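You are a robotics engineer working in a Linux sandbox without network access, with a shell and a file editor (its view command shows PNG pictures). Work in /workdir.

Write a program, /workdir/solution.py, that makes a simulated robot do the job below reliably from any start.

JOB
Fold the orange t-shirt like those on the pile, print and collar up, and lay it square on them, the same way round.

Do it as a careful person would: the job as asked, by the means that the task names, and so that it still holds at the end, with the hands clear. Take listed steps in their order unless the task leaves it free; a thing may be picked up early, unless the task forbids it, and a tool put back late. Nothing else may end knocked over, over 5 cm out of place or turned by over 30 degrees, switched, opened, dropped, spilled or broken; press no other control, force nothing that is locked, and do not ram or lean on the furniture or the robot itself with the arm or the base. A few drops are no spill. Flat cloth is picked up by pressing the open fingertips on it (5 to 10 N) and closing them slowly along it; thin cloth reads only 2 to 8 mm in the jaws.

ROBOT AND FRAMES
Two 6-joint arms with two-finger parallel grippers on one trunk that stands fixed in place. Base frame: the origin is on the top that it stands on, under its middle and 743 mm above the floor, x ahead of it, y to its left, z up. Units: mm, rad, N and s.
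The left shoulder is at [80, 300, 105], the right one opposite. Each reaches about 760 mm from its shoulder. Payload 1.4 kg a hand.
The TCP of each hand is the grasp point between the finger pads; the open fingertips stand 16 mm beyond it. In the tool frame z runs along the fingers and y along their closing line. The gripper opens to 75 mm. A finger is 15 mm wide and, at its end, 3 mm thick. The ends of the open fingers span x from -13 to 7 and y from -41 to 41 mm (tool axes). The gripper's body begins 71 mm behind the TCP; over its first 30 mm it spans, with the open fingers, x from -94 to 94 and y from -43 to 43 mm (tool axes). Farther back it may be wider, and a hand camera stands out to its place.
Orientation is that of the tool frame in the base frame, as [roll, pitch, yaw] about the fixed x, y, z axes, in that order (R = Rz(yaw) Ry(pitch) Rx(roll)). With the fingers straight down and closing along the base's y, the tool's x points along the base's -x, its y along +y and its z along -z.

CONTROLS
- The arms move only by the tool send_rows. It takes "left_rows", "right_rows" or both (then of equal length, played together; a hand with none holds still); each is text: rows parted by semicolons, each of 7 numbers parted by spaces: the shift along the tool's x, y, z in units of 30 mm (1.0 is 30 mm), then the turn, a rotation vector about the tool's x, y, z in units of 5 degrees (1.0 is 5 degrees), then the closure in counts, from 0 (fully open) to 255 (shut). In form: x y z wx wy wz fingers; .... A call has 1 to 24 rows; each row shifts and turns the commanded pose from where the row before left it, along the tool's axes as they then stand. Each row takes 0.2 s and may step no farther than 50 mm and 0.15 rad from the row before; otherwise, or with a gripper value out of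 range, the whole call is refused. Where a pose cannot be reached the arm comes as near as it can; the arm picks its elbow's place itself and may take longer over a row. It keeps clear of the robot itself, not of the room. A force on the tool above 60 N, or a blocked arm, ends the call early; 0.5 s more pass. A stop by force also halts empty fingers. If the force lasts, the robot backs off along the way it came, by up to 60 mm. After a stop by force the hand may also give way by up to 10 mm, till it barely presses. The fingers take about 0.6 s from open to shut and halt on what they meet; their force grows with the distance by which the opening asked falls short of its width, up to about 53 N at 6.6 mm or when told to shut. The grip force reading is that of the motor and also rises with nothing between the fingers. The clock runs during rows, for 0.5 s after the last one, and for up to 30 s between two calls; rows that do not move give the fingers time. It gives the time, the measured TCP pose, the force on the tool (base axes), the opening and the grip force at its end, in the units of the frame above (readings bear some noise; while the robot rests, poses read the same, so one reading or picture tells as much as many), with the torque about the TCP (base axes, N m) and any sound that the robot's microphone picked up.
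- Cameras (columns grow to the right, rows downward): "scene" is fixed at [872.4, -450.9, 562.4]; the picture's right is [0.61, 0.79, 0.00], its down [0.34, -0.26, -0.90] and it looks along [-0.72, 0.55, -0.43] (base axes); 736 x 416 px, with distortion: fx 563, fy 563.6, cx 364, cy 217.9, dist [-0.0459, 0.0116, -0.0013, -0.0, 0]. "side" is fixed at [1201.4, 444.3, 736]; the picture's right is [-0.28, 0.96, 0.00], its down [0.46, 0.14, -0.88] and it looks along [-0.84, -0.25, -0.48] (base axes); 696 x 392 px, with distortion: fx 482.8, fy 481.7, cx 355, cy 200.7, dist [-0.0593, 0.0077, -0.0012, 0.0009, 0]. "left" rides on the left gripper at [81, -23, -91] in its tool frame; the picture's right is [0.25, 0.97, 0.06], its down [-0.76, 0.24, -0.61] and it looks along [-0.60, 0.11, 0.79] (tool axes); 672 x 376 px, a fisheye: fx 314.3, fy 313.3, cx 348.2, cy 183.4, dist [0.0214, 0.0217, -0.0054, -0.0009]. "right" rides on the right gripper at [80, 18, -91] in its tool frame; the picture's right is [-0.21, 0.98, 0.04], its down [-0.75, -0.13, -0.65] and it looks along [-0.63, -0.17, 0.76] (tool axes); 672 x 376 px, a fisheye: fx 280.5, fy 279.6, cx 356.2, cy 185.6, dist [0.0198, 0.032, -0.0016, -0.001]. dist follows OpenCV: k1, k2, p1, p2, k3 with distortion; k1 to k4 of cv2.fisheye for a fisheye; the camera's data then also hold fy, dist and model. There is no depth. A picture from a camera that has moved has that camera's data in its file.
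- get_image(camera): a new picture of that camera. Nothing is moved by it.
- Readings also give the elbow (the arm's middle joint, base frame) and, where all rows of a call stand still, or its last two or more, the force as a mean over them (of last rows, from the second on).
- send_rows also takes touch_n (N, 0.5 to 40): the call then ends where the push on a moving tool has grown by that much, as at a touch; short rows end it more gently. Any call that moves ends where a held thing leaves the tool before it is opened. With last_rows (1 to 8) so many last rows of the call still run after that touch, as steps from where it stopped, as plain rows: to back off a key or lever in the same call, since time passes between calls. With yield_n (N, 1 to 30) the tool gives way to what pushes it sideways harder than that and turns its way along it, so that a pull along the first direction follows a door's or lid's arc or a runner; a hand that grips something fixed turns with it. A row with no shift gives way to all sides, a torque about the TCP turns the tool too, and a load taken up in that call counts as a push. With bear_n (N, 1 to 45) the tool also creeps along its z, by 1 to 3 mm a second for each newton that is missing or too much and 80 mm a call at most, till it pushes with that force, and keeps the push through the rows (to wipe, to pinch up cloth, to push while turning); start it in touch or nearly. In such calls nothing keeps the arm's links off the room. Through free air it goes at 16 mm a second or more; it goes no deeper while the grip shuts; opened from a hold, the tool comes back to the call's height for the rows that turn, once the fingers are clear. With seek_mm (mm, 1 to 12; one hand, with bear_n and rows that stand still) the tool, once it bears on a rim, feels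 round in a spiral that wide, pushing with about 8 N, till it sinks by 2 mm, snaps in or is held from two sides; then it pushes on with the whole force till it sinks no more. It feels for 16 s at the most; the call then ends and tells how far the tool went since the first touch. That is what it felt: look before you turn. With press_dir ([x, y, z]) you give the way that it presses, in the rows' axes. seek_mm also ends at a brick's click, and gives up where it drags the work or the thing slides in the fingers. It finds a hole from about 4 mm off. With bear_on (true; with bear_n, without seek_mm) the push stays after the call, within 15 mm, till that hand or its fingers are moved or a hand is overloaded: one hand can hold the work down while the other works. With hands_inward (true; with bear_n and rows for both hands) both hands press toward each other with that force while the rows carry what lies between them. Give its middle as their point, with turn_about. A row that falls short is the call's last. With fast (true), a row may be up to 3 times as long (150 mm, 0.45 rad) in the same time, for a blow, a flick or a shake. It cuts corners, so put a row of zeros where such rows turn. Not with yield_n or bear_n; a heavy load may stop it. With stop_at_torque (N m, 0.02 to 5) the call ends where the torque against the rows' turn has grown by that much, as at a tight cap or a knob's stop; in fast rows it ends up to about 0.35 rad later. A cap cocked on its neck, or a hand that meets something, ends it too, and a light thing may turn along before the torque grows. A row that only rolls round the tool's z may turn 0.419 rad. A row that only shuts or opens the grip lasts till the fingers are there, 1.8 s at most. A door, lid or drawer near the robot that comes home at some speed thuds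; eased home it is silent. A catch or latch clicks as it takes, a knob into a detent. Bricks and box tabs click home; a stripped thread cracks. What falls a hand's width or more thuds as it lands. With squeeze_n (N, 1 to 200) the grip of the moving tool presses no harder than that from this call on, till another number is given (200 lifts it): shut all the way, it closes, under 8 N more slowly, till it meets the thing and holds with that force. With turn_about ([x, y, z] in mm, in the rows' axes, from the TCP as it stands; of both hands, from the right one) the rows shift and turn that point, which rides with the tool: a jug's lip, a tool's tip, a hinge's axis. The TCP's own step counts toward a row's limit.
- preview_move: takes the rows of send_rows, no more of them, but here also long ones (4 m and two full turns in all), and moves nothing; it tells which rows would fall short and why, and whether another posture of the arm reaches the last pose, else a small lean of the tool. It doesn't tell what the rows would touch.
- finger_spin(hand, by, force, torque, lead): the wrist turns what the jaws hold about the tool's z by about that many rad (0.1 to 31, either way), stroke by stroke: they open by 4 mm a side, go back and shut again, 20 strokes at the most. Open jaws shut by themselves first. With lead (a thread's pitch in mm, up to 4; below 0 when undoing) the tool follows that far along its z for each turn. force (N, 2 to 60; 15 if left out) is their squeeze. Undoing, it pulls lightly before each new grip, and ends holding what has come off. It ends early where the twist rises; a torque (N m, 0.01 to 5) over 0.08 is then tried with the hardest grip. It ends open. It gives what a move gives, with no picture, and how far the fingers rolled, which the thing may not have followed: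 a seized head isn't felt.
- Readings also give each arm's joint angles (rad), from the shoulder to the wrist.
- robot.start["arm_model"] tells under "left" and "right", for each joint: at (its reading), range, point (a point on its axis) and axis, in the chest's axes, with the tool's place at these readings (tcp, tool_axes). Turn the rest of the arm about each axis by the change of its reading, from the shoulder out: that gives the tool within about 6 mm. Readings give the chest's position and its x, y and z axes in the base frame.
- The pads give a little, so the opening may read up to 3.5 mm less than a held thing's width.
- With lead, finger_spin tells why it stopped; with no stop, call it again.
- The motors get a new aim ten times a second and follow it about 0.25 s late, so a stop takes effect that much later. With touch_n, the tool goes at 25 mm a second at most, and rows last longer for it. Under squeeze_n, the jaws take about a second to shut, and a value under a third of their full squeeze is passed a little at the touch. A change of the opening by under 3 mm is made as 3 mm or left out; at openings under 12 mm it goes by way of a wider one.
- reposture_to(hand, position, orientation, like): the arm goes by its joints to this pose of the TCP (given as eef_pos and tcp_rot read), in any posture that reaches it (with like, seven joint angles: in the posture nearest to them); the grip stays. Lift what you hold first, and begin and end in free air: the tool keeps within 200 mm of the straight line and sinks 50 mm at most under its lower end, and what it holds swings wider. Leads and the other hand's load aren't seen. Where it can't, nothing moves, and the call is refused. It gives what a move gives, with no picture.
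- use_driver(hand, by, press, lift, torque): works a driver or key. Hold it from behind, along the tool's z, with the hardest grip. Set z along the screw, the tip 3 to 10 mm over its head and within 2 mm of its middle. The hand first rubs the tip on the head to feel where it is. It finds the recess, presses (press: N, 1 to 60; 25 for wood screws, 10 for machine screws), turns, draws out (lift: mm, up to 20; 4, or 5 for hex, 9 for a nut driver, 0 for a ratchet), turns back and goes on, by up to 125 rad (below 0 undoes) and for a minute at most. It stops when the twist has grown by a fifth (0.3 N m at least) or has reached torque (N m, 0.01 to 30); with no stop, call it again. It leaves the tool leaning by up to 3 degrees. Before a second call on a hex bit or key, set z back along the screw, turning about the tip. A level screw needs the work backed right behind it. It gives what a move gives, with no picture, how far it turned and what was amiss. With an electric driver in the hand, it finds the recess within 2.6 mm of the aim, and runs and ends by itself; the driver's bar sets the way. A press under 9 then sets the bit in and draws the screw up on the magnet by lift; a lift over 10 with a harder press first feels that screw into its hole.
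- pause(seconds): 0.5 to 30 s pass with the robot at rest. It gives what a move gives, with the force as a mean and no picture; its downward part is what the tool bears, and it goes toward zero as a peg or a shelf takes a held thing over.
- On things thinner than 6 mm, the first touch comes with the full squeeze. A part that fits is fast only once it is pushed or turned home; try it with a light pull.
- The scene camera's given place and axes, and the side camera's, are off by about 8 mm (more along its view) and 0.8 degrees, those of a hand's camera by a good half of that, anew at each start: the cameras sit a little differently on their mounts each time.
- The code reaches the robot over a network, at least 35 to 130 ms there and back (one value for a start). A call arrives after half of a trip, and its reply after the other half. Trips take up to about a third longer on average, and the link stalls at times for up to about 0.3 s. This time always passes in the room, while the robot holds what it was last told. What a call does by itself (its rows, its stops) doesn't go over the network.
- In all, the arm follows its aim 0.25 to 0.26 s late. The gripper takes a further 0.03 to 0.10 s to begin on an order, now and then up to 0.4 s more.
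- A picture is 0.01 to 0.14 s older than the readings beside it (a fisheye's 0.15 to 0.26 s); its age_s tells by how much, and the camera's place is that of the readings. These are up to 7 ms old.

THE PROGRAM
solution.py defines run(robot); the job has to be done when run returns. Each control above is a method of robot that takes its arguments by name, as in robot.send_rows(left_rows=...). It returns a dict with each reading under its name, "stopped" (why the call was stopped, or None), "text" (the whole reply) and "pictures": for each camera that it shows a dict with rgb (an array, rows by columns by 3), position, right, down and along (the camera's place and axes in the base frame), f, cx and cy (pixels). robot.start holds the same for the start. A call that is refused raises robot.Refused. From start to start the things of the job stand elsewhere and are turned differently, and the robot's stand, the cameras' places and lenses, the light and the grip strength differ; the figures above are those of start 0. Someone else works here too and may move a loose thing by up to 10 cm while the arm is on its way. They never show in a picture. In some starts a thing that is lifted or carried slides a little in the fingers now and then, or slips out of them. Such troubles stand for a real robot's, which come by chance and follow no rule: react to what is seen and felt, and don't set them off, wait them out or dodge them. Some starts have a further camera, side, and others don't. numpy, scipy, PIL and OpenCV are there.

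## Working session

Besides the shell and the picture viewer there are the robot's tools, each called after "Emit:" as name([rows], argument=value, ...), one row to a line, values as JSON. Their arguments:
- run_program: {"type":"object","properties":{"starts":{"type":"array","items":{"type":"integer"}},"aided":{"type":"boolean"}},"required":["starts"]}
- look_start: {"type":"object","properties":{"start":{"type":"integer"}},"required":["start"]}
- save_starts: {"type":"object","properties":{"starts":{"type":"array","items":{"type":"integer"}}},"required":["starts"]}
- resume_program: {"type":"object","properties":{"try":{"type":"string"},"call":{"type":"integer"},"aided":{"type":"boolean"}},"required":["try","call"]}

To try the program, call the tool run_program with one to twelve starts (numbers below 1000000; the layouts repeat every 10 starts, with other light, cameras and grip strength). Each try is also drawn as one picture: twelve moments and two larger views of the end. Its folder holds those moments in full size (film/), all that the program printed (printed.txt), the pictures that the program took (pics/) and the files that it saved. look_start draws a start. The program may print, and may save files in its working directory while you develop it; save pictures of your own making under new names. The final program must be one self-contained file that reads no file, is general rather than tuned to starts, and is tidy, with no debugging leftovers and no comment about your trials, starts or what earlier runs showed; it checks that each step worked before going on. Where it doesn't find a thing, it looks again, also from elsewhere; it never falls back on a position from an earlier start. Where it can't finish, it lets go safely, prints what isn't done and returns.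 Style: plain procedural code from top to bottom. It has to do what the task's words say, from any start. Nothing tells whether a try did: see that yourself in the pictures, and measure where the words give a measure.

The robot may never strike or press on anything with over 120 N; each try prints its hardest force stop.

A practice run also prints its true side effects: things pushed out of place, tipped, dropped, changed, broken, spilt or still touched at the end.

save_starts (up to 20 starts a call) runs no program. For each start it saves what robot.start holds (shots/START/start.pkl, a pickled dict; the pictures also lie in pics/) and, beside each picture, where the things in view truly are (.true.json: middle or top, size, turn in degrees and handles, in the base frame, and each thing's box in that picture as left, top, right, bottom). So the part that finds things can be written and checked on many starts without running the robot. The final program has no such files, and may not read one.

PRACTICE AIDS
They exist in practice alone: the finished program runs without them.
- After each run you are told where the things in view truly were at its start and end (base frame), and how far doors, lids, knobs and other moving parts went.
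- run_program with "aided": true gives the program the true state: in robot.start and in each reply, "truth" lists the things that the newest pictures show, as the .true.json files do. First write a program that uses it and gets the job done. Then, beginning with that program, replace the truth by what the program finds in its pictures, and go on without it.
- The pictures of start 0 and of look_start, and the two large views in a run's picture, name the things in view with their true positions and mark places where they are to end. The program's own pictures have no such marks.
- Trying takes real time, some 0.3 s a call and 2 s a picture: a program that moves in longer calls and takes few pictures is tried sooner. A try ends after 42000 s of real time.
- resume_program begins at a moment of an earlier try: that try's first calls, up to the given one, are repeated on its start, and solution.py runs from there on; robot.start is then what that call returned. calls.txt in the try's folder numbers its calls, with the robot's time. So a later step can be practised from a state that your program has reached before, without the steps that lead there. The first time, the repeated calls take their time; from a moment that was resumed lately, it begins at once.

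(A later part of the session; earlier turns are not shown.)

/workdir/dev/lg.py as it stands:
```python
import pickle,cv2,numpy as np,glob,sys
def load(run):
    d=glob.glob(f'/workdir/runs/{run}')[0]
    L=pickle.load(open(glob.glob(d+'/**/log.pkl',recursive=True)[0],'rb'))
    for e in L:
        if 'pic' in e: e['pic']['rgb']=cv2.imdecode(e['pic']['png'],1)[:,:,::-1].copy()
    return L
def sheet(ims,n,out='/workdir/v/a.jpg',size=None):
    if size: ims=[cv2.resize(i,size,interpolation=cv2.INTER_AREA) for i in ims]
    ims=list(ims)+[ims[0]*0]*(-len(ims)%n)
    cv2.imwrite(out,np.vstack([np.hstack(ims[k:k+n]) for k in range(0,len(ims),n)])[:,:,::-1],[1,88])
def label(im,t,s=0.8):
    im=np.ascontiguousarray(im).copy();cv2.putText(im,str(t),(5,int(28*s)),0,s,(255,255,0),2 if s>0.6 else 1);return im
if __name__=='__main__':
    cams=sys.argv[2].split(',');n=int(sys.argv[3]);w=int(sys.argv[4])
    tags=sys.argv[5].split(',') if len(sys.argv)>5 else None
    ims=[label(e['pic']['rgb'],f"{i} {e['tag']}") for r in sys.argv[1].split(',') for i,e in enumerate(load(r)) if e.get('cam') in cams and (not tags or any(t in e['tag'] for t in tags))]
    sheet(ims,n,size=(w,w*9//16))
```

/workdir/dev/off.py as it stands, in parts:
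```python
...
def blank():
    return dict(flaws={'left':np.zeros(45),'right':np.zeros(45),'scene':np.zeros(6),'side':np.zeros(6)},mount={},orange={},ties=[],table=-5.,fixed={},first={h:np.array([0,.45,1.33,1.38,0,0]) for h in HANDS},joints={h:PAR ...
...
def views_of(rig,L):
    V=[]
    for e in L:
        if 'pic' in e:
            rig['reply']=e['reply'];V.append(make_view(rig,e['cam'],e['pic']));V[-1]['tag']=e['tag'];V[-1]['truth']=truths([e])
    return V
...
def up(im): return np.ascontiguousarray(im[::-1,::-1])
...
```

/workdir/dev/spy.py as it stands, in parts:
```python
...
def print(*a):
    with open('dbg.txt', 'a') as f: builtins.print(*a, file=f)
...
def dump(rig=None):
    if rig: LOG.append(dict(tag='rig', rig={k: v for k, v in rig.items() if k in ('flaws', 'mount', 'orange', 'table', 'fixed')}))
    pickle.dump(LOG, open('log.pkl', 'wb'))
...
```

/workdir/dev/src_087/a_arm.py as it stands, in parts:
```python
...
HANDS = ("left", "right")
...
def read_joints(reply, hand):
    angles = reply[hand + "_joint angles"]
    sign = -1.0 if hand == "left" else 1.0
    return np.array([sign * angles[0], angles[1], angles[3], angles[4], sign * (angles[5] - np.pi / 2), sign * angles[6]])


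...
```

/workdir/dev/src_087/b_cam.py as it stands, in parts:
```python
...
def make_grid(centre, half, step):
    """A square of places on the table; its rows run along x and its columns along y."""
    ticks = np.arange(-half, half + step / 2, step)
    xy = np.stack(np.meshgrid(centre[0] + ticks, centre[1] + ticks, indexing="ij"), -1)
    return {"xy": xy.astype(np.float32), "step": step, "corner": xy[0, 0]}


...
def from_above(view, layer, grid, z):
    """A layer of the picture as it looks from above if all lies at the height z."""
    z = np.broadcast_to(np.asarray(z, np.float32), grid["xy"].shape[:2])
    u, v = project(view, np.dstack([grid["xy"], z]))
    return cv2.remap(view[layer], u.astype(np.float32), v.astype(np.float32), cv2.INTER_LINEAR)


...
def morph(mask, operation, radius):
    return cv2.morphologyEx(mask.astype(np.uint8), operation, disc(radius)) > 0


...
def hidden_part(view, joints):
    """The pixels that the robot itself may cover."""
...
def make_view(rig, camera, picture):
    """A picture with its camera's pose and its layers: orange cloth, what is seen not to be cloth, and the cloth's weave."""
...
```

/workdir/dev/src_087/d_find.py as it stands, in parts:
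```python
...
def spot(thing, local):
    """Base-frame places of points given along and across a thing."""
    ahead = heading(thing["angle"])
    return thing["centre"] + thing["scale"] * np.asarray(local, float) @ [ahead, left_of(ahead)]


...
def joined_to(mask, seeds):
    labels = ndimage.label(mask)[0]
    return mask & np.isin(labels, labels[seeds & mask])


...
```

View /workdir/v/a.jpg

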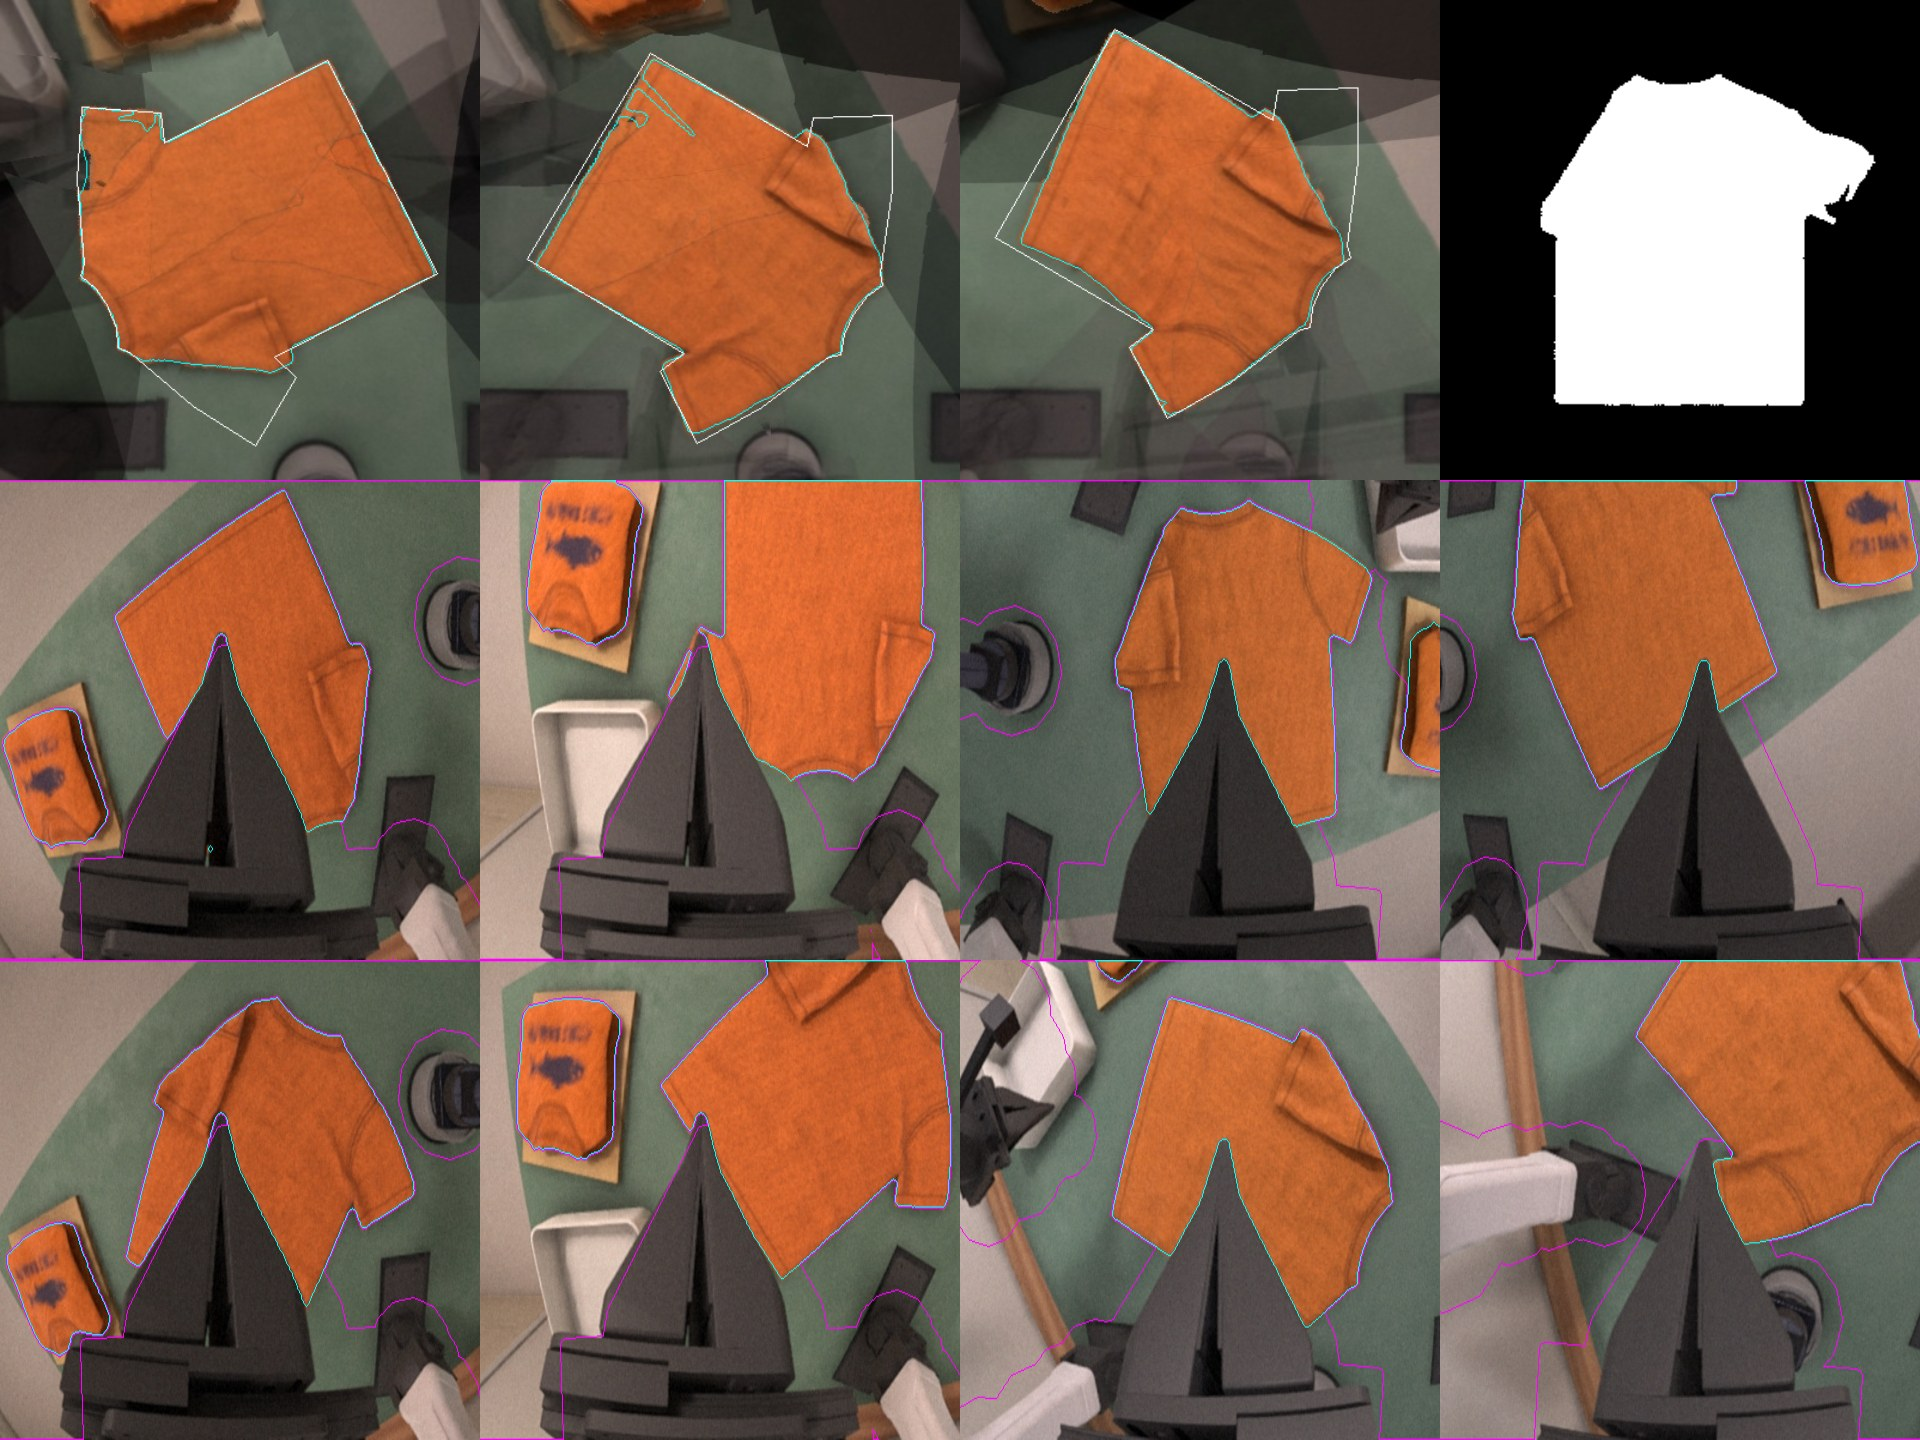

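```bash
cd /workdir/dev && cat > t65.py <<'E'
from off import *
# how far the true fingers reach beyond the finger mask
out=[]
for d in sorted(g for r in sys.argv[1:] for g in glob.glob(f'/workdir/runs/{r}_*')):
    L=pickle.load(open(d+'/log.pkl','rb'));row=[]
    for h in HANDS:
        E=[e for e in L if e.get('cam')==h and e['reply'][h+'_gripper_width']<1][:40]
        ims=np.array([cv2.imdecode(e['pic']['png'],1)[:,:,::-1] for e in E]);hi=np.percentile(ims.max(3),92,axis=0)
        fing=morph(hi<0.6*np.median(hi[40:120,250:420]),cv2.MORPH_OPEN,1);seed=np.zeros_like(fing);seed[330:,300:380]=1
        fing[:,:120]=0;fing[:,560:]=0;fing=joined_to(fing,seed)
        rig=blank();rig['reply']=E[0]['reply'];v=make_view(rig,h,{**E[0]['pic'],'rgb':ims[0]*0+100});v['camera']=h
        hid=hidden_part(v,{h:read_joints(E[0]['reply'],h)});dist=ndimage.distance_transform_edt(~hid)*fing
        row.append('%2d/%2d'%(dist[:250].max(),dist[250:].max()))
    out.append(d.split('start')[1]+': '+' '.join(row))
print(' | '.join(out))
E
python t65.py 081 087 092; cat > t66.py <<'E'
from off import *
def cases(runs):
  for d in sorted((g for r in runs for g in glob.glob(f'/workdir/runs/{r}_*')),key=lambda s:s[-1]):
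    L=load(d.split('/')[-1]);i=[k for k,e in enumerate(L) if 'state' in e and e['tag']=='scoop']
    if not any(e['tag']=='down' for e in L): continue
    rig=L[i[-1]]['state'];A=views_of(rig,[e for e in L if e['tag']=='above' and 'pic' in e][-1:])+rig['watched'];B=views_of(rig,[e for e in L if e['tag']=='down'])
    T=[np.array(m,float) for m in re.findall(r'TRUE held.* mean (-?\d+) (-?\d+)',open(d+'/dbg.txt').read())]
    for k,t in enumerate(T): yield d.split('start')[1],rig,A,B[k*len(A):(k+1)*len(A)],t,L[i[-1]]['more']['packet']
if __name__=='__main__':
    C=list(cases(['092']));pickle.dump(C,open('/tmp/cases.pkl','wb'));ims=[]
    for s,rig,A,B,t,pk in C:
        P=rig['pile'];g={'xy':spot(P,make_grid([0,0],140,1.75)['xy'][:160,:160]).astype('f4')};z=rig['table']+P['top'];row=[]
        for a,b in zip(A,B): row+=[label(up(from_above(a,'rgb',g,z)),s+a['camera'],.45),label(up(from_above(b,'rgb',g,z+30)),t,.45)]
        ims+=row+[row[0]*0]*(6-len(row))
    sheet(ims,12)
E
python t66.py
```

```text
70:  3/17  0/ 0 | 71:  3/14  0/ 0 | 72:  0/ 0  2/ 2 | 73: 11/28  0/ 0 | 74:  2/10  0/ 2 | 75:  1/ 1  6/15 | 76:  0/ 0  1/ 0 | 77:  1/ 4  0/20 | 78:  1/ 0  0/ 8 | 79:  1/12  0/ 7 | 80:  0/ 5  0/ 0 | 86:  0/ 6  0/ 3 | 83:  0/ 0  0/ 0 | 87:  1/ 0  0/ 8 | 90:  1/22  0/ 8 | 91:  0/ 0  9/ 0 | 92:  0/ 0  0/ 0 | 93:  4/13  0/ 0 | 94:  0/ 0  0/ 0 | 95:  0/ 2  0/ 0 | 96:  1/36  0/ 5 | 97:  0/ 0  0/ 5 | 98:  0/21  1/ 0 | 99:  3/14  0/ 0 | 100: 12/22  2/20 | 101:  3/10  3/12 | 102:  0/ 4  0/ 0 | 104:  1/14  1/ 5 | 105:  0/15  0/ 1 | 107:  0/ 0  0/ 0 | 108:  0/12  0/ 0 | 114:  0/ 1  0/ 0 | 119:  0/ 0  3/ 3 | 203:  0/ 0  0/ 0 | 206:  0/ 0  0/12 | 209:  9/20  3/12
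```

View /workdir/v/a.jpg

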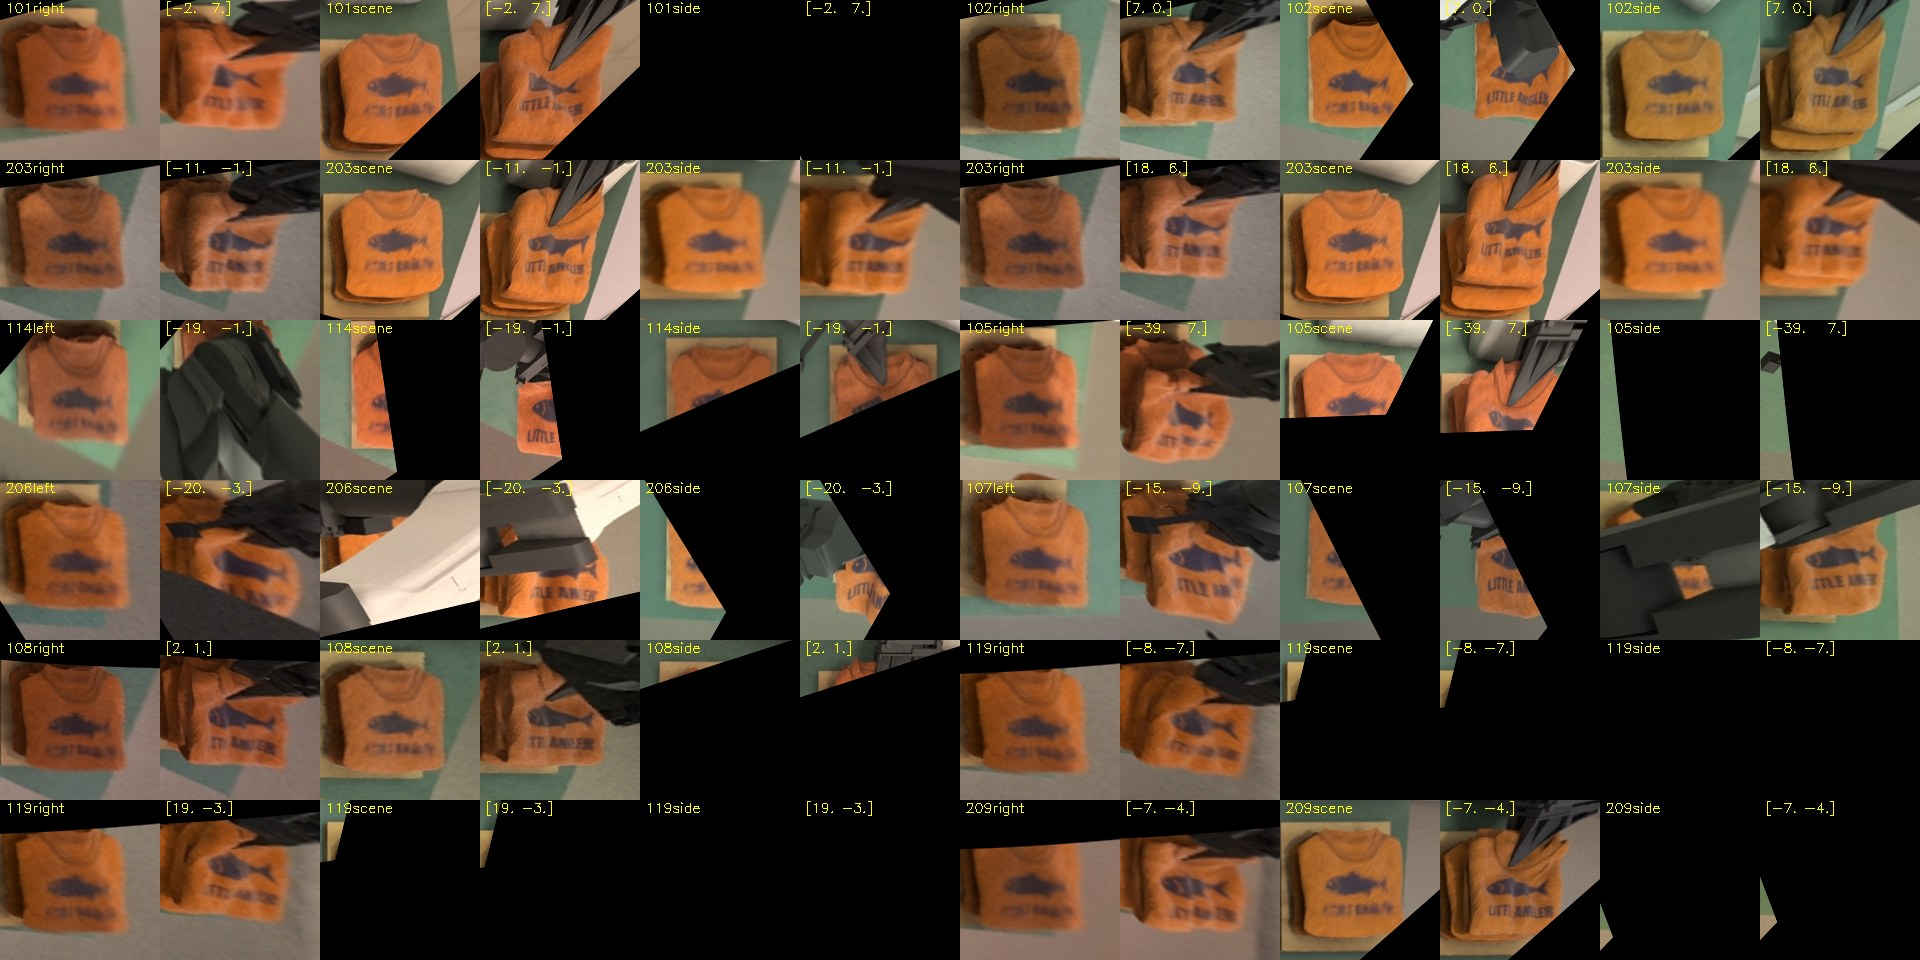

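```bash
cd /workdir; wc src/*; cat src/g_stack.py
```

```text
  203  1305  8824 src/a_arm.py
  281  1968 15566 src/b_cam.py
  192  1274  9672 src/c_move.py
  376  2503 19242 src/d_find.py
  228  1607 11831 src/e_grip.py
  247  1710 12498 src/f_fold.py
  248  1830 13715 src/g_stack.py
 1775 12197 91348 total


# ---------------------------------------------------------------- carrying the folded shirt to the pile

SCOOP_TILT = 1.24
SCOOP_DEPTH = 76.0
SCOOP_OVERRUN = 14.0
PIN_PRESS = 4.0
TRAIL = 45.0
PACKET_IN_JAWS = (3.8, 15.0)
PRINT_MIDDLE = (-28.0, 0.0)


def scoop_pose(rig, hold, packet, height, opening=0.0, back=0.0, along=0.0, steep=0.0):
    """Fingertips and tool axes for a hold on the packet's collar end, with the lower finger so high over the table.

    From its place under the packet, that finger stands `back` along itself and `along` the packet; steep tips it forward.
    """
    out = packet["angle"] + hold["skew"]
    R = turn(np.r_[left_of(heading(out)), 0] * SCOOP_TILT) @ tool_axes(out + hold["flip"])
    R = turn(np.r_[left_of(heading(packet["angle"])), 0] * -steep) @ R
    lower = np.r_[spot(packet, hold["at"] + [along, 0]) + back * heading(out), rig["table"] + 3 + height]
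    return lower + R[:, 1] * np.sign(R[2, 1]) * opening / 2, R


def scoop_way(rig, hold, packet, stops, force=0.0):
    """A way through stops that each give the arguments of scoop_pose."""
    hand = hold["hand"]
    return [(pressing(hand, joints_for(rig, hand, *scoop_pose(rig, hold, packet, *stop), level=300 * (stop[1] > 0)), force), stop[1]) for stop in stops]


def lifting_stops(hold):
    """The stops that lift the packet by its collar end till it hangs over all that stands on the table."""
    steep = min(hold["steep"], 0.3)
    return [(60, 0, 0, 0, steep / 2), (110, 0, 0, 0, steep), (hold["hang"] + 105, 0, 0, 0, steep)]


def laying_stops(hold, top, trail=TRAIL):
    """The stops that trail the hanging fold onto the far end of a place so high, while they lead the collar down in an arc."""
    hang = hold["hang"]
    arc = [(top + 6 + (hang - 12) * np.sin(t * np.pi / 2), (25 - hang) * (1 - np.cos(t * np.pi / 2)) - trail * t) for t in np.linspace(0.95, 0, 7)]
    return [(height, 0, 0, hold["ahead"] + along, hold["steep"]) for height, along in [(top + hang + 30, arc[0][1] - 5), *arc]]


def leaving_stops(hold, top):
    """The stops that open the fingers over a place so high and draw them out; steep fingers are drawn out upward."""
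    return [(top + height + (opening / 4 + back) * max(hold["steep"] - 0.3, 0), opening, back, hold["ahead"], hold["steep"])
            for height, opening, back in ((4, 25, 0), (1, 50, 0), (0, 60, 10), (0, 60, 35), (2, 60, 60), (8, 60, 80), (16, 60, 95), (80, 60, 95))]


def make_hold(packet, hand, flip, skew, steep):
    """A hold on the packet's collar end, with the fingers skew to the packet's length, and tipped forward by steep once it is lifted."""
    length, inward = packet["size"][0], SCOOP_DEPTH * np.cos(skew)
    return {"hand": hand, "flip": flip, "skew": skew, "steep": steep, "at": np.array([length / 2 - inward, -4 * np.sin(skew)]),
            "hang": length - inward, "ahead": min(25 - 18 * steep, 20) - 4 * abs(skew)}


def laying_place(rig, hold):
    """The pile, turned against the twist with which the packet hangs from skew fingers."""
    return moved(rig["pile"], pose_of(rig["pile"]) - [0, 0, 0.07 * hold["skew"]])


def choose_hold(rig, packet):
    """The hand, and the way in which it takes the packet at its collar end, that suit the pile's place and the table best."""
    cleared = {**rig, "free": depth_in(morph((rig["free"] > 0) | pile_part(rig, PLAN, BOARD_RIM + 15), cv2.MORPH_CLOSE, 4), PLAN["step"])}

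    def cost(hold):
        place = laying_place(rig, hold)
        stops = laying_stops(hold, place["top"])[::7] + leaving_stops(hold, place["top"])[-2:-1]
        q = inverse(hold["hand"], *map(np.array, zip(*(scoop_pose(rig, hold, place, *stop) for stop in stops))))
        strain = ((overreach(q, 0.03) / [0.15, 0.05, 0.2]) ** 2).sum() + crowding(cleared, arm_balls(hold["hand"], q)).sum()
        return strain + 5 * hold["skew"] ** 2 + 6 * abs(hold["steep"] - 0.3)

    slants = list(itertools.product(np.linspace(-0.8, 0.8, 17), (0.15, 0.3, 0.45, 0.65, 0.85, 1.05)))
    holds = [min((make_hold(packet, hand, flip, *slant) for slant in slants), key=cost) for hand, flip in itertools.product(HANDS, (0, np.pi))]
    holds = [hold for hold in holds if cost(hold) < min(map(cost, holds)) + 4]
    return min(holds, key=lambda hold: cost(hold) + 0.5 * best_place(rig, packet, lambda placed: scoop_grips(rig, hold, placed))[0])


def scoop_grips(rig, hold, packet):
    """The grip that slides one finger under the packet and lifts it, and the other hand's, which keeps the packet from sliding off."""
    stops = [(20, 75, back, 0, 0) for back in (SCOOP_DEPTH + 25, 40, 0)] + lifting_stops({**hold, "hang": 65})
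    tips, axes = zip(*(scoop_pose(rig, hold, packet, *stop) for stop in stops))
    under = make_grip(tips, 75, (axes[0][None], np.zeros(1)), turn_of(axes @ axes[0].T))
    at = np.r_[spot(packet, (30 - packet["size"][0] / 2, 0)), rig["table"] + 8]
    pin = make_grip([at], 70, pinch_axes(packet["angle"] + np.pi / 2, (-0.4, 0, 0.4)))
    return [{**under, "hand": hold["hand"]}, {**pin, "stays": 6}]


def carrying_way(rig, hold, packet):
    """The way that lifts the packet and carries it toward the pile's far end."""
    hand, height = hold["hand"], lifting_stops(hold)[-1][0]
    way = scoop_way(rig, hold, packet, lifting_stops(hold))
    end = scoop_way(rig, hold, laying_place(rig, hold), laying_stops(hold, rig["pile"]["top"])[:1])
    for q in np.linspace(way[-1][0], end[0][0], 11)[1:]:
        tip, R = tip_pose(rig, hand, q)
        way.append((joints_for(rig, hand, np.r_[tip[:2], rig["table"] + height], R, q), 0))
    return way


def out_of_way(rig, hand, way):
    """The arm drawn in, and turned so that it stands clear of the other hand's way and of what that hand carries."""
    passed = arm_balls(OTHER[hand], np.array([q for q, _ in way]))
    passed = np.vstack([*passed, passed[:, -1] + [0, 0, -70, 75]])
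    q = np.array([[bearing, shoulder, *PARKED[2:5], rig["joints"][hand][5]] for bearing in np.linspace(-1.3, 1.3, 27) for shoulder in (0, -0.2)])
    balls = arm_balls(hand, q)
    misses = np.minimum([gap(balls, passed) - 60, room_gap(rig, balls), own_gap(balls) - 30], 0)
    return q[((misses ** 2).sum(0) / 400 + 0.3 * q[:, 0] ** 2 - 3 * q[:, 1]).argmin()]


def scoop(rig, hold, packet, plan):
    """Slides one finger under the packet and shuts the other on it. Tells whether the whole packet is held."""
    hand, other, start = hold["hand"], OTHER[hold["hand"]], SCOOP_DEPTH + 25
    down = scoop_way(rig, hold, packet, [(height, 75, start) for height in (70, 40, 18, 6)])
    pin = [(pressing(other, joints_for(rig, other, plan[other]["tips"][0] + height * UP, plan[other]["R"], level=300), force), 70)
           for height, force in ((100, 0), (50, 0), (15, 0), (0, PIN_PRESS))]
    under = scoop_way(rig, hold, packet, [(0, 75, back) for back in (start + 0.1, *np.linspace(start, -SCOOP_OVERRUN, 13), 0.1 - SCOOP_OVERRUN, -SCOOP_OVERRUN / 2, 0.1)], 2.0)
    shut = scoop_way(rig, hold, packet, [(4, 60), (9, 45), (14, 30), (18, 15), (20, 0), (20.1, 0), (20.2, 0)])
    if approach(rig, {hand: down[0][0], other: pin[0][0]}, {hand: 75, other: 70}) and not disturbed(rig, rig["free"] > 0, 20):
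        away = pin[::-1] + lifted_way(rig, other, pin[0][0], out_of_way(rig, other, carrying_way(rig, hold, packet)), 70)
        if all(follow(rig, ways) for ways in ({other: pin}, {hand: down + under}, {other: away}, {hand: shut})) and holding(rig, hand, *PACKET_IN_JAWS):
            return True
        follow(rig, {hand: scoop_way(rig, hold, packet, [(10, 75, back) for back in (0, 0.1, start / 2, start)])} if rig["opening"][hand] < 75 else {hand: down[2:3]})
    rig["failed"].append(plan)
    rise(rig, plan)
    return False


def lower(rig, hold, place):
    """Lays the held packet down on a place. Tells whether the hand got down."""
    way = scoop_way(rig, hold, place, laying_stops(hold, place["top"]))
    return any(follow(rig, {hold["hand"]: way[first:]}, 0.5) for first in (0, 2, 5))


def leave(rig, hold, place):
    """Opens the fingers and slides the lower one out from under the packet."""
    if not follow(rig, {hold["hand"]: scoop_way(rig, hold, place, leaving_stops(hold, place["top"]))}, 0.7):
        follow(rig, {hold["hand"]: scoop_way(rig, hold, place, leaving_stops(hold, place["top"] + 20)[4:])}, 0.7)


def pile_views(rig, hold, place):
    """Views of the pile's print by the fixed cameras and by the free hand's, which stays where it is from then on."""
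    other = OTHER[hold["hand"]]
    way = scoop_way(rig, hold, place, laying_stops(hold, place["top"])[::7] + leaving_stops(hold, place["top"])[-2:])
    q = view_joints(rig, other, np.r_[spot(place, PRINT_MIDDLE), place["top"]], np.r_[spot(place, (-100, 0)), 440], 0.0, [q for q, _ in way])
    ways = {other: lifted_way(rig, other, rig["joints"][other], q, 0.0)}
    if narrowness(rig["joints"], ways) < 2:
        follow(rig, ways, pace=2.0)
    rig["reply"] = rig["robot"].pause(seconds=0.5)
    return [take_view(rig, other), *rig["watched"]]


def ink_map(view, grid, z):
    """How much ink the view shows on cloth that lies at the height z."""
    cloth = morph(from_above(view, "cloth", grid, z) > 0.9, cv2.MORPH_ERODE, 2)
    return np.clip(0.85 - tones(from_above(view, "rgb", grid, z))[0] / view["orange"], 0, 0.4) * cloth


def print_offset(rig, before, after):
    """How far the print of a shirt on the pile lies off the pile's own, by like views without it and with it; None if none show both."""
    middle, z = spot(rig["pile"], PRINT_MIDDLE), rig["table"] + rig["pile"]["top"]
    narrow, wide, offsets = (make_grid(centre, half, 2.0) for centre, half in ((middle, 66), (middle, 116), ((0, 0), 50)))
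    rises = np.arange(16, 50, 2.0)
    likeness = np.array([[cv2.matchTemplate(ink_map(new, wide, z + rise), ink_map(old, narrow, z), cv2.TM_CCORR_NORMED) for rise in rises]
                         for old, new in zip(before, after)])
    likeness = likeness[likeness.max((1, 2, 3)) > 0.7]
    if not len(likeness):
        return None
    fit = likeness.sum(0) - ((rises[:, None, None] - 32) / 60) ** 2 - (offsets["xy"] ** 2).sum(2) / 120 ** 2
    return offsets["xy"].reshape(-1, 2)[fit.max(0).argmax()]


def lay_on_pile(rig, hold):
    """Lays the packet on the pile, and anew if its print doesn't come to lie over the pile's. Tells whether it was let go there."""
    place = laying_place(rig, hold)
    before = pile_views(rig, hold, place)
    for tolerance in (12, 18, np.inf):
        if not lower(rig, hold, place):
            return False
        offset = print_offset(rig, before, [take_view(rig, view["camera"]) for view in before])
        if offset is None or np.linalg.norm(offset) < tolerance:
            break
        follow(rig, {hold["hand"]: scoop_way(rig, hold, place, laying_stops(hold, place["top"], 10.0)[::-1])}, 0.5)
        place = {**place, "centre": place["centre"] - 0.8 * offset}
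    leave(rig, hold, place)
    return True


def carry(rig, hold, packet):
    """Carries the packet to the pile and lays it there. If anything is amiss on the way, it is laid back. Tells whether it is on the pile."""
    hand, way = hold["hand"], carrying_way(rig, hold, packet)
    over = all(follow(rig, {hand: part}, 0.7) and holding(rig, hand, 0.7 * PACKET_IN_JAWS[0]) for part in (way[:1], way[1:3], way[3:]))
    if over and not disturbed(rig, pile_part(rig, PLAN, 0), rig["pile"]["top"], carrying=True) and lay_on_pile(rig, hold):
        return True
    reached = np.argmin([np.abs(q - rig["joints"][hand]).sum() for q, _ in way])
    follow(rig, {OTHER[hand]: [(out_of_way(rig, OTHER[hand], way), 0.0)]})
    follow(rig, {hand: way[max(reached, 2):1:-1]}, 0.7)
    lower(rig, hold, {**packet, "top": 0.0})
    leave(rig, hold, {**packet, "top": 0.0})
    return False


def stack(rig, packet):
    """Lays the packet on the pile, the same way round as the shirts there."""
    for _ in range(4):
        centre = rig["pile"]["centre"]
        find_pile(rig, look_around(rig, nearer_hand(centre), centre, WIDE_STANDS), packet)
        packet = see_packet(rig, packet)
        hold = choose_hold(rig, packet)
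        packet, plan = make_room(rig, packet, lambda placed: scoop_grips(rig, hold, placed), see_packet)
        if scoop(rig, hold, packet, plan) and carry(rig, hold, packet):
            return
    raise Unfinished("the folded shirt is not on the pile")


def check_pile(rig):
    """Looks whether the pile has grown by a shirt that lies square on it."""
    pile = rig["pile"]
    grown = see_folded(rig, pile["centre"], pile["top"] + 28, 28, pile["angle"])
    if grown is None or grown["top"] < pile["top"] + 12 or grown["print"] < 1000:
        raise Unfinished("the shirt does not lie on the pile with its print up")
    offset = np.abs(local_of(pile, grown["centre"])) + np.abs(grown["size"] - pile["size"]) / 2
    if offset.max() > 25 or abs(wrap(grown["angle"] - pile["angle"])) > 0.25:
        raise Unfinished("the shirt does not lie square on the pile")


# ---------------------------------------------------------------- the job

def withdraw(rig):
    """Lets go of whatever is still held, and parks the arms."""
    holders = [hand for hand in HANDS if rig["opening"][hand] == 0 and holding(rig, hand)]
    if holders:
        let_go(rig, holders)
    travel(rig, {hand: parked(rig, hand) for hand in HANDS})


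def run(robot):
    rig = make_rig(robot)
    try:
        shirt = find_things(rig)
        shirt = fold_sides(rig, shirt)
        packet = fold_half(rig, shirt)
        stack(rig, packet)
        check_pile(rig)
        print("The shirt is folded and lies on the pile.")
    except (Unfinished, robot.Refused) as trouble:
        print("Not done: %s." % trouble)
    withdraw(rig)
```

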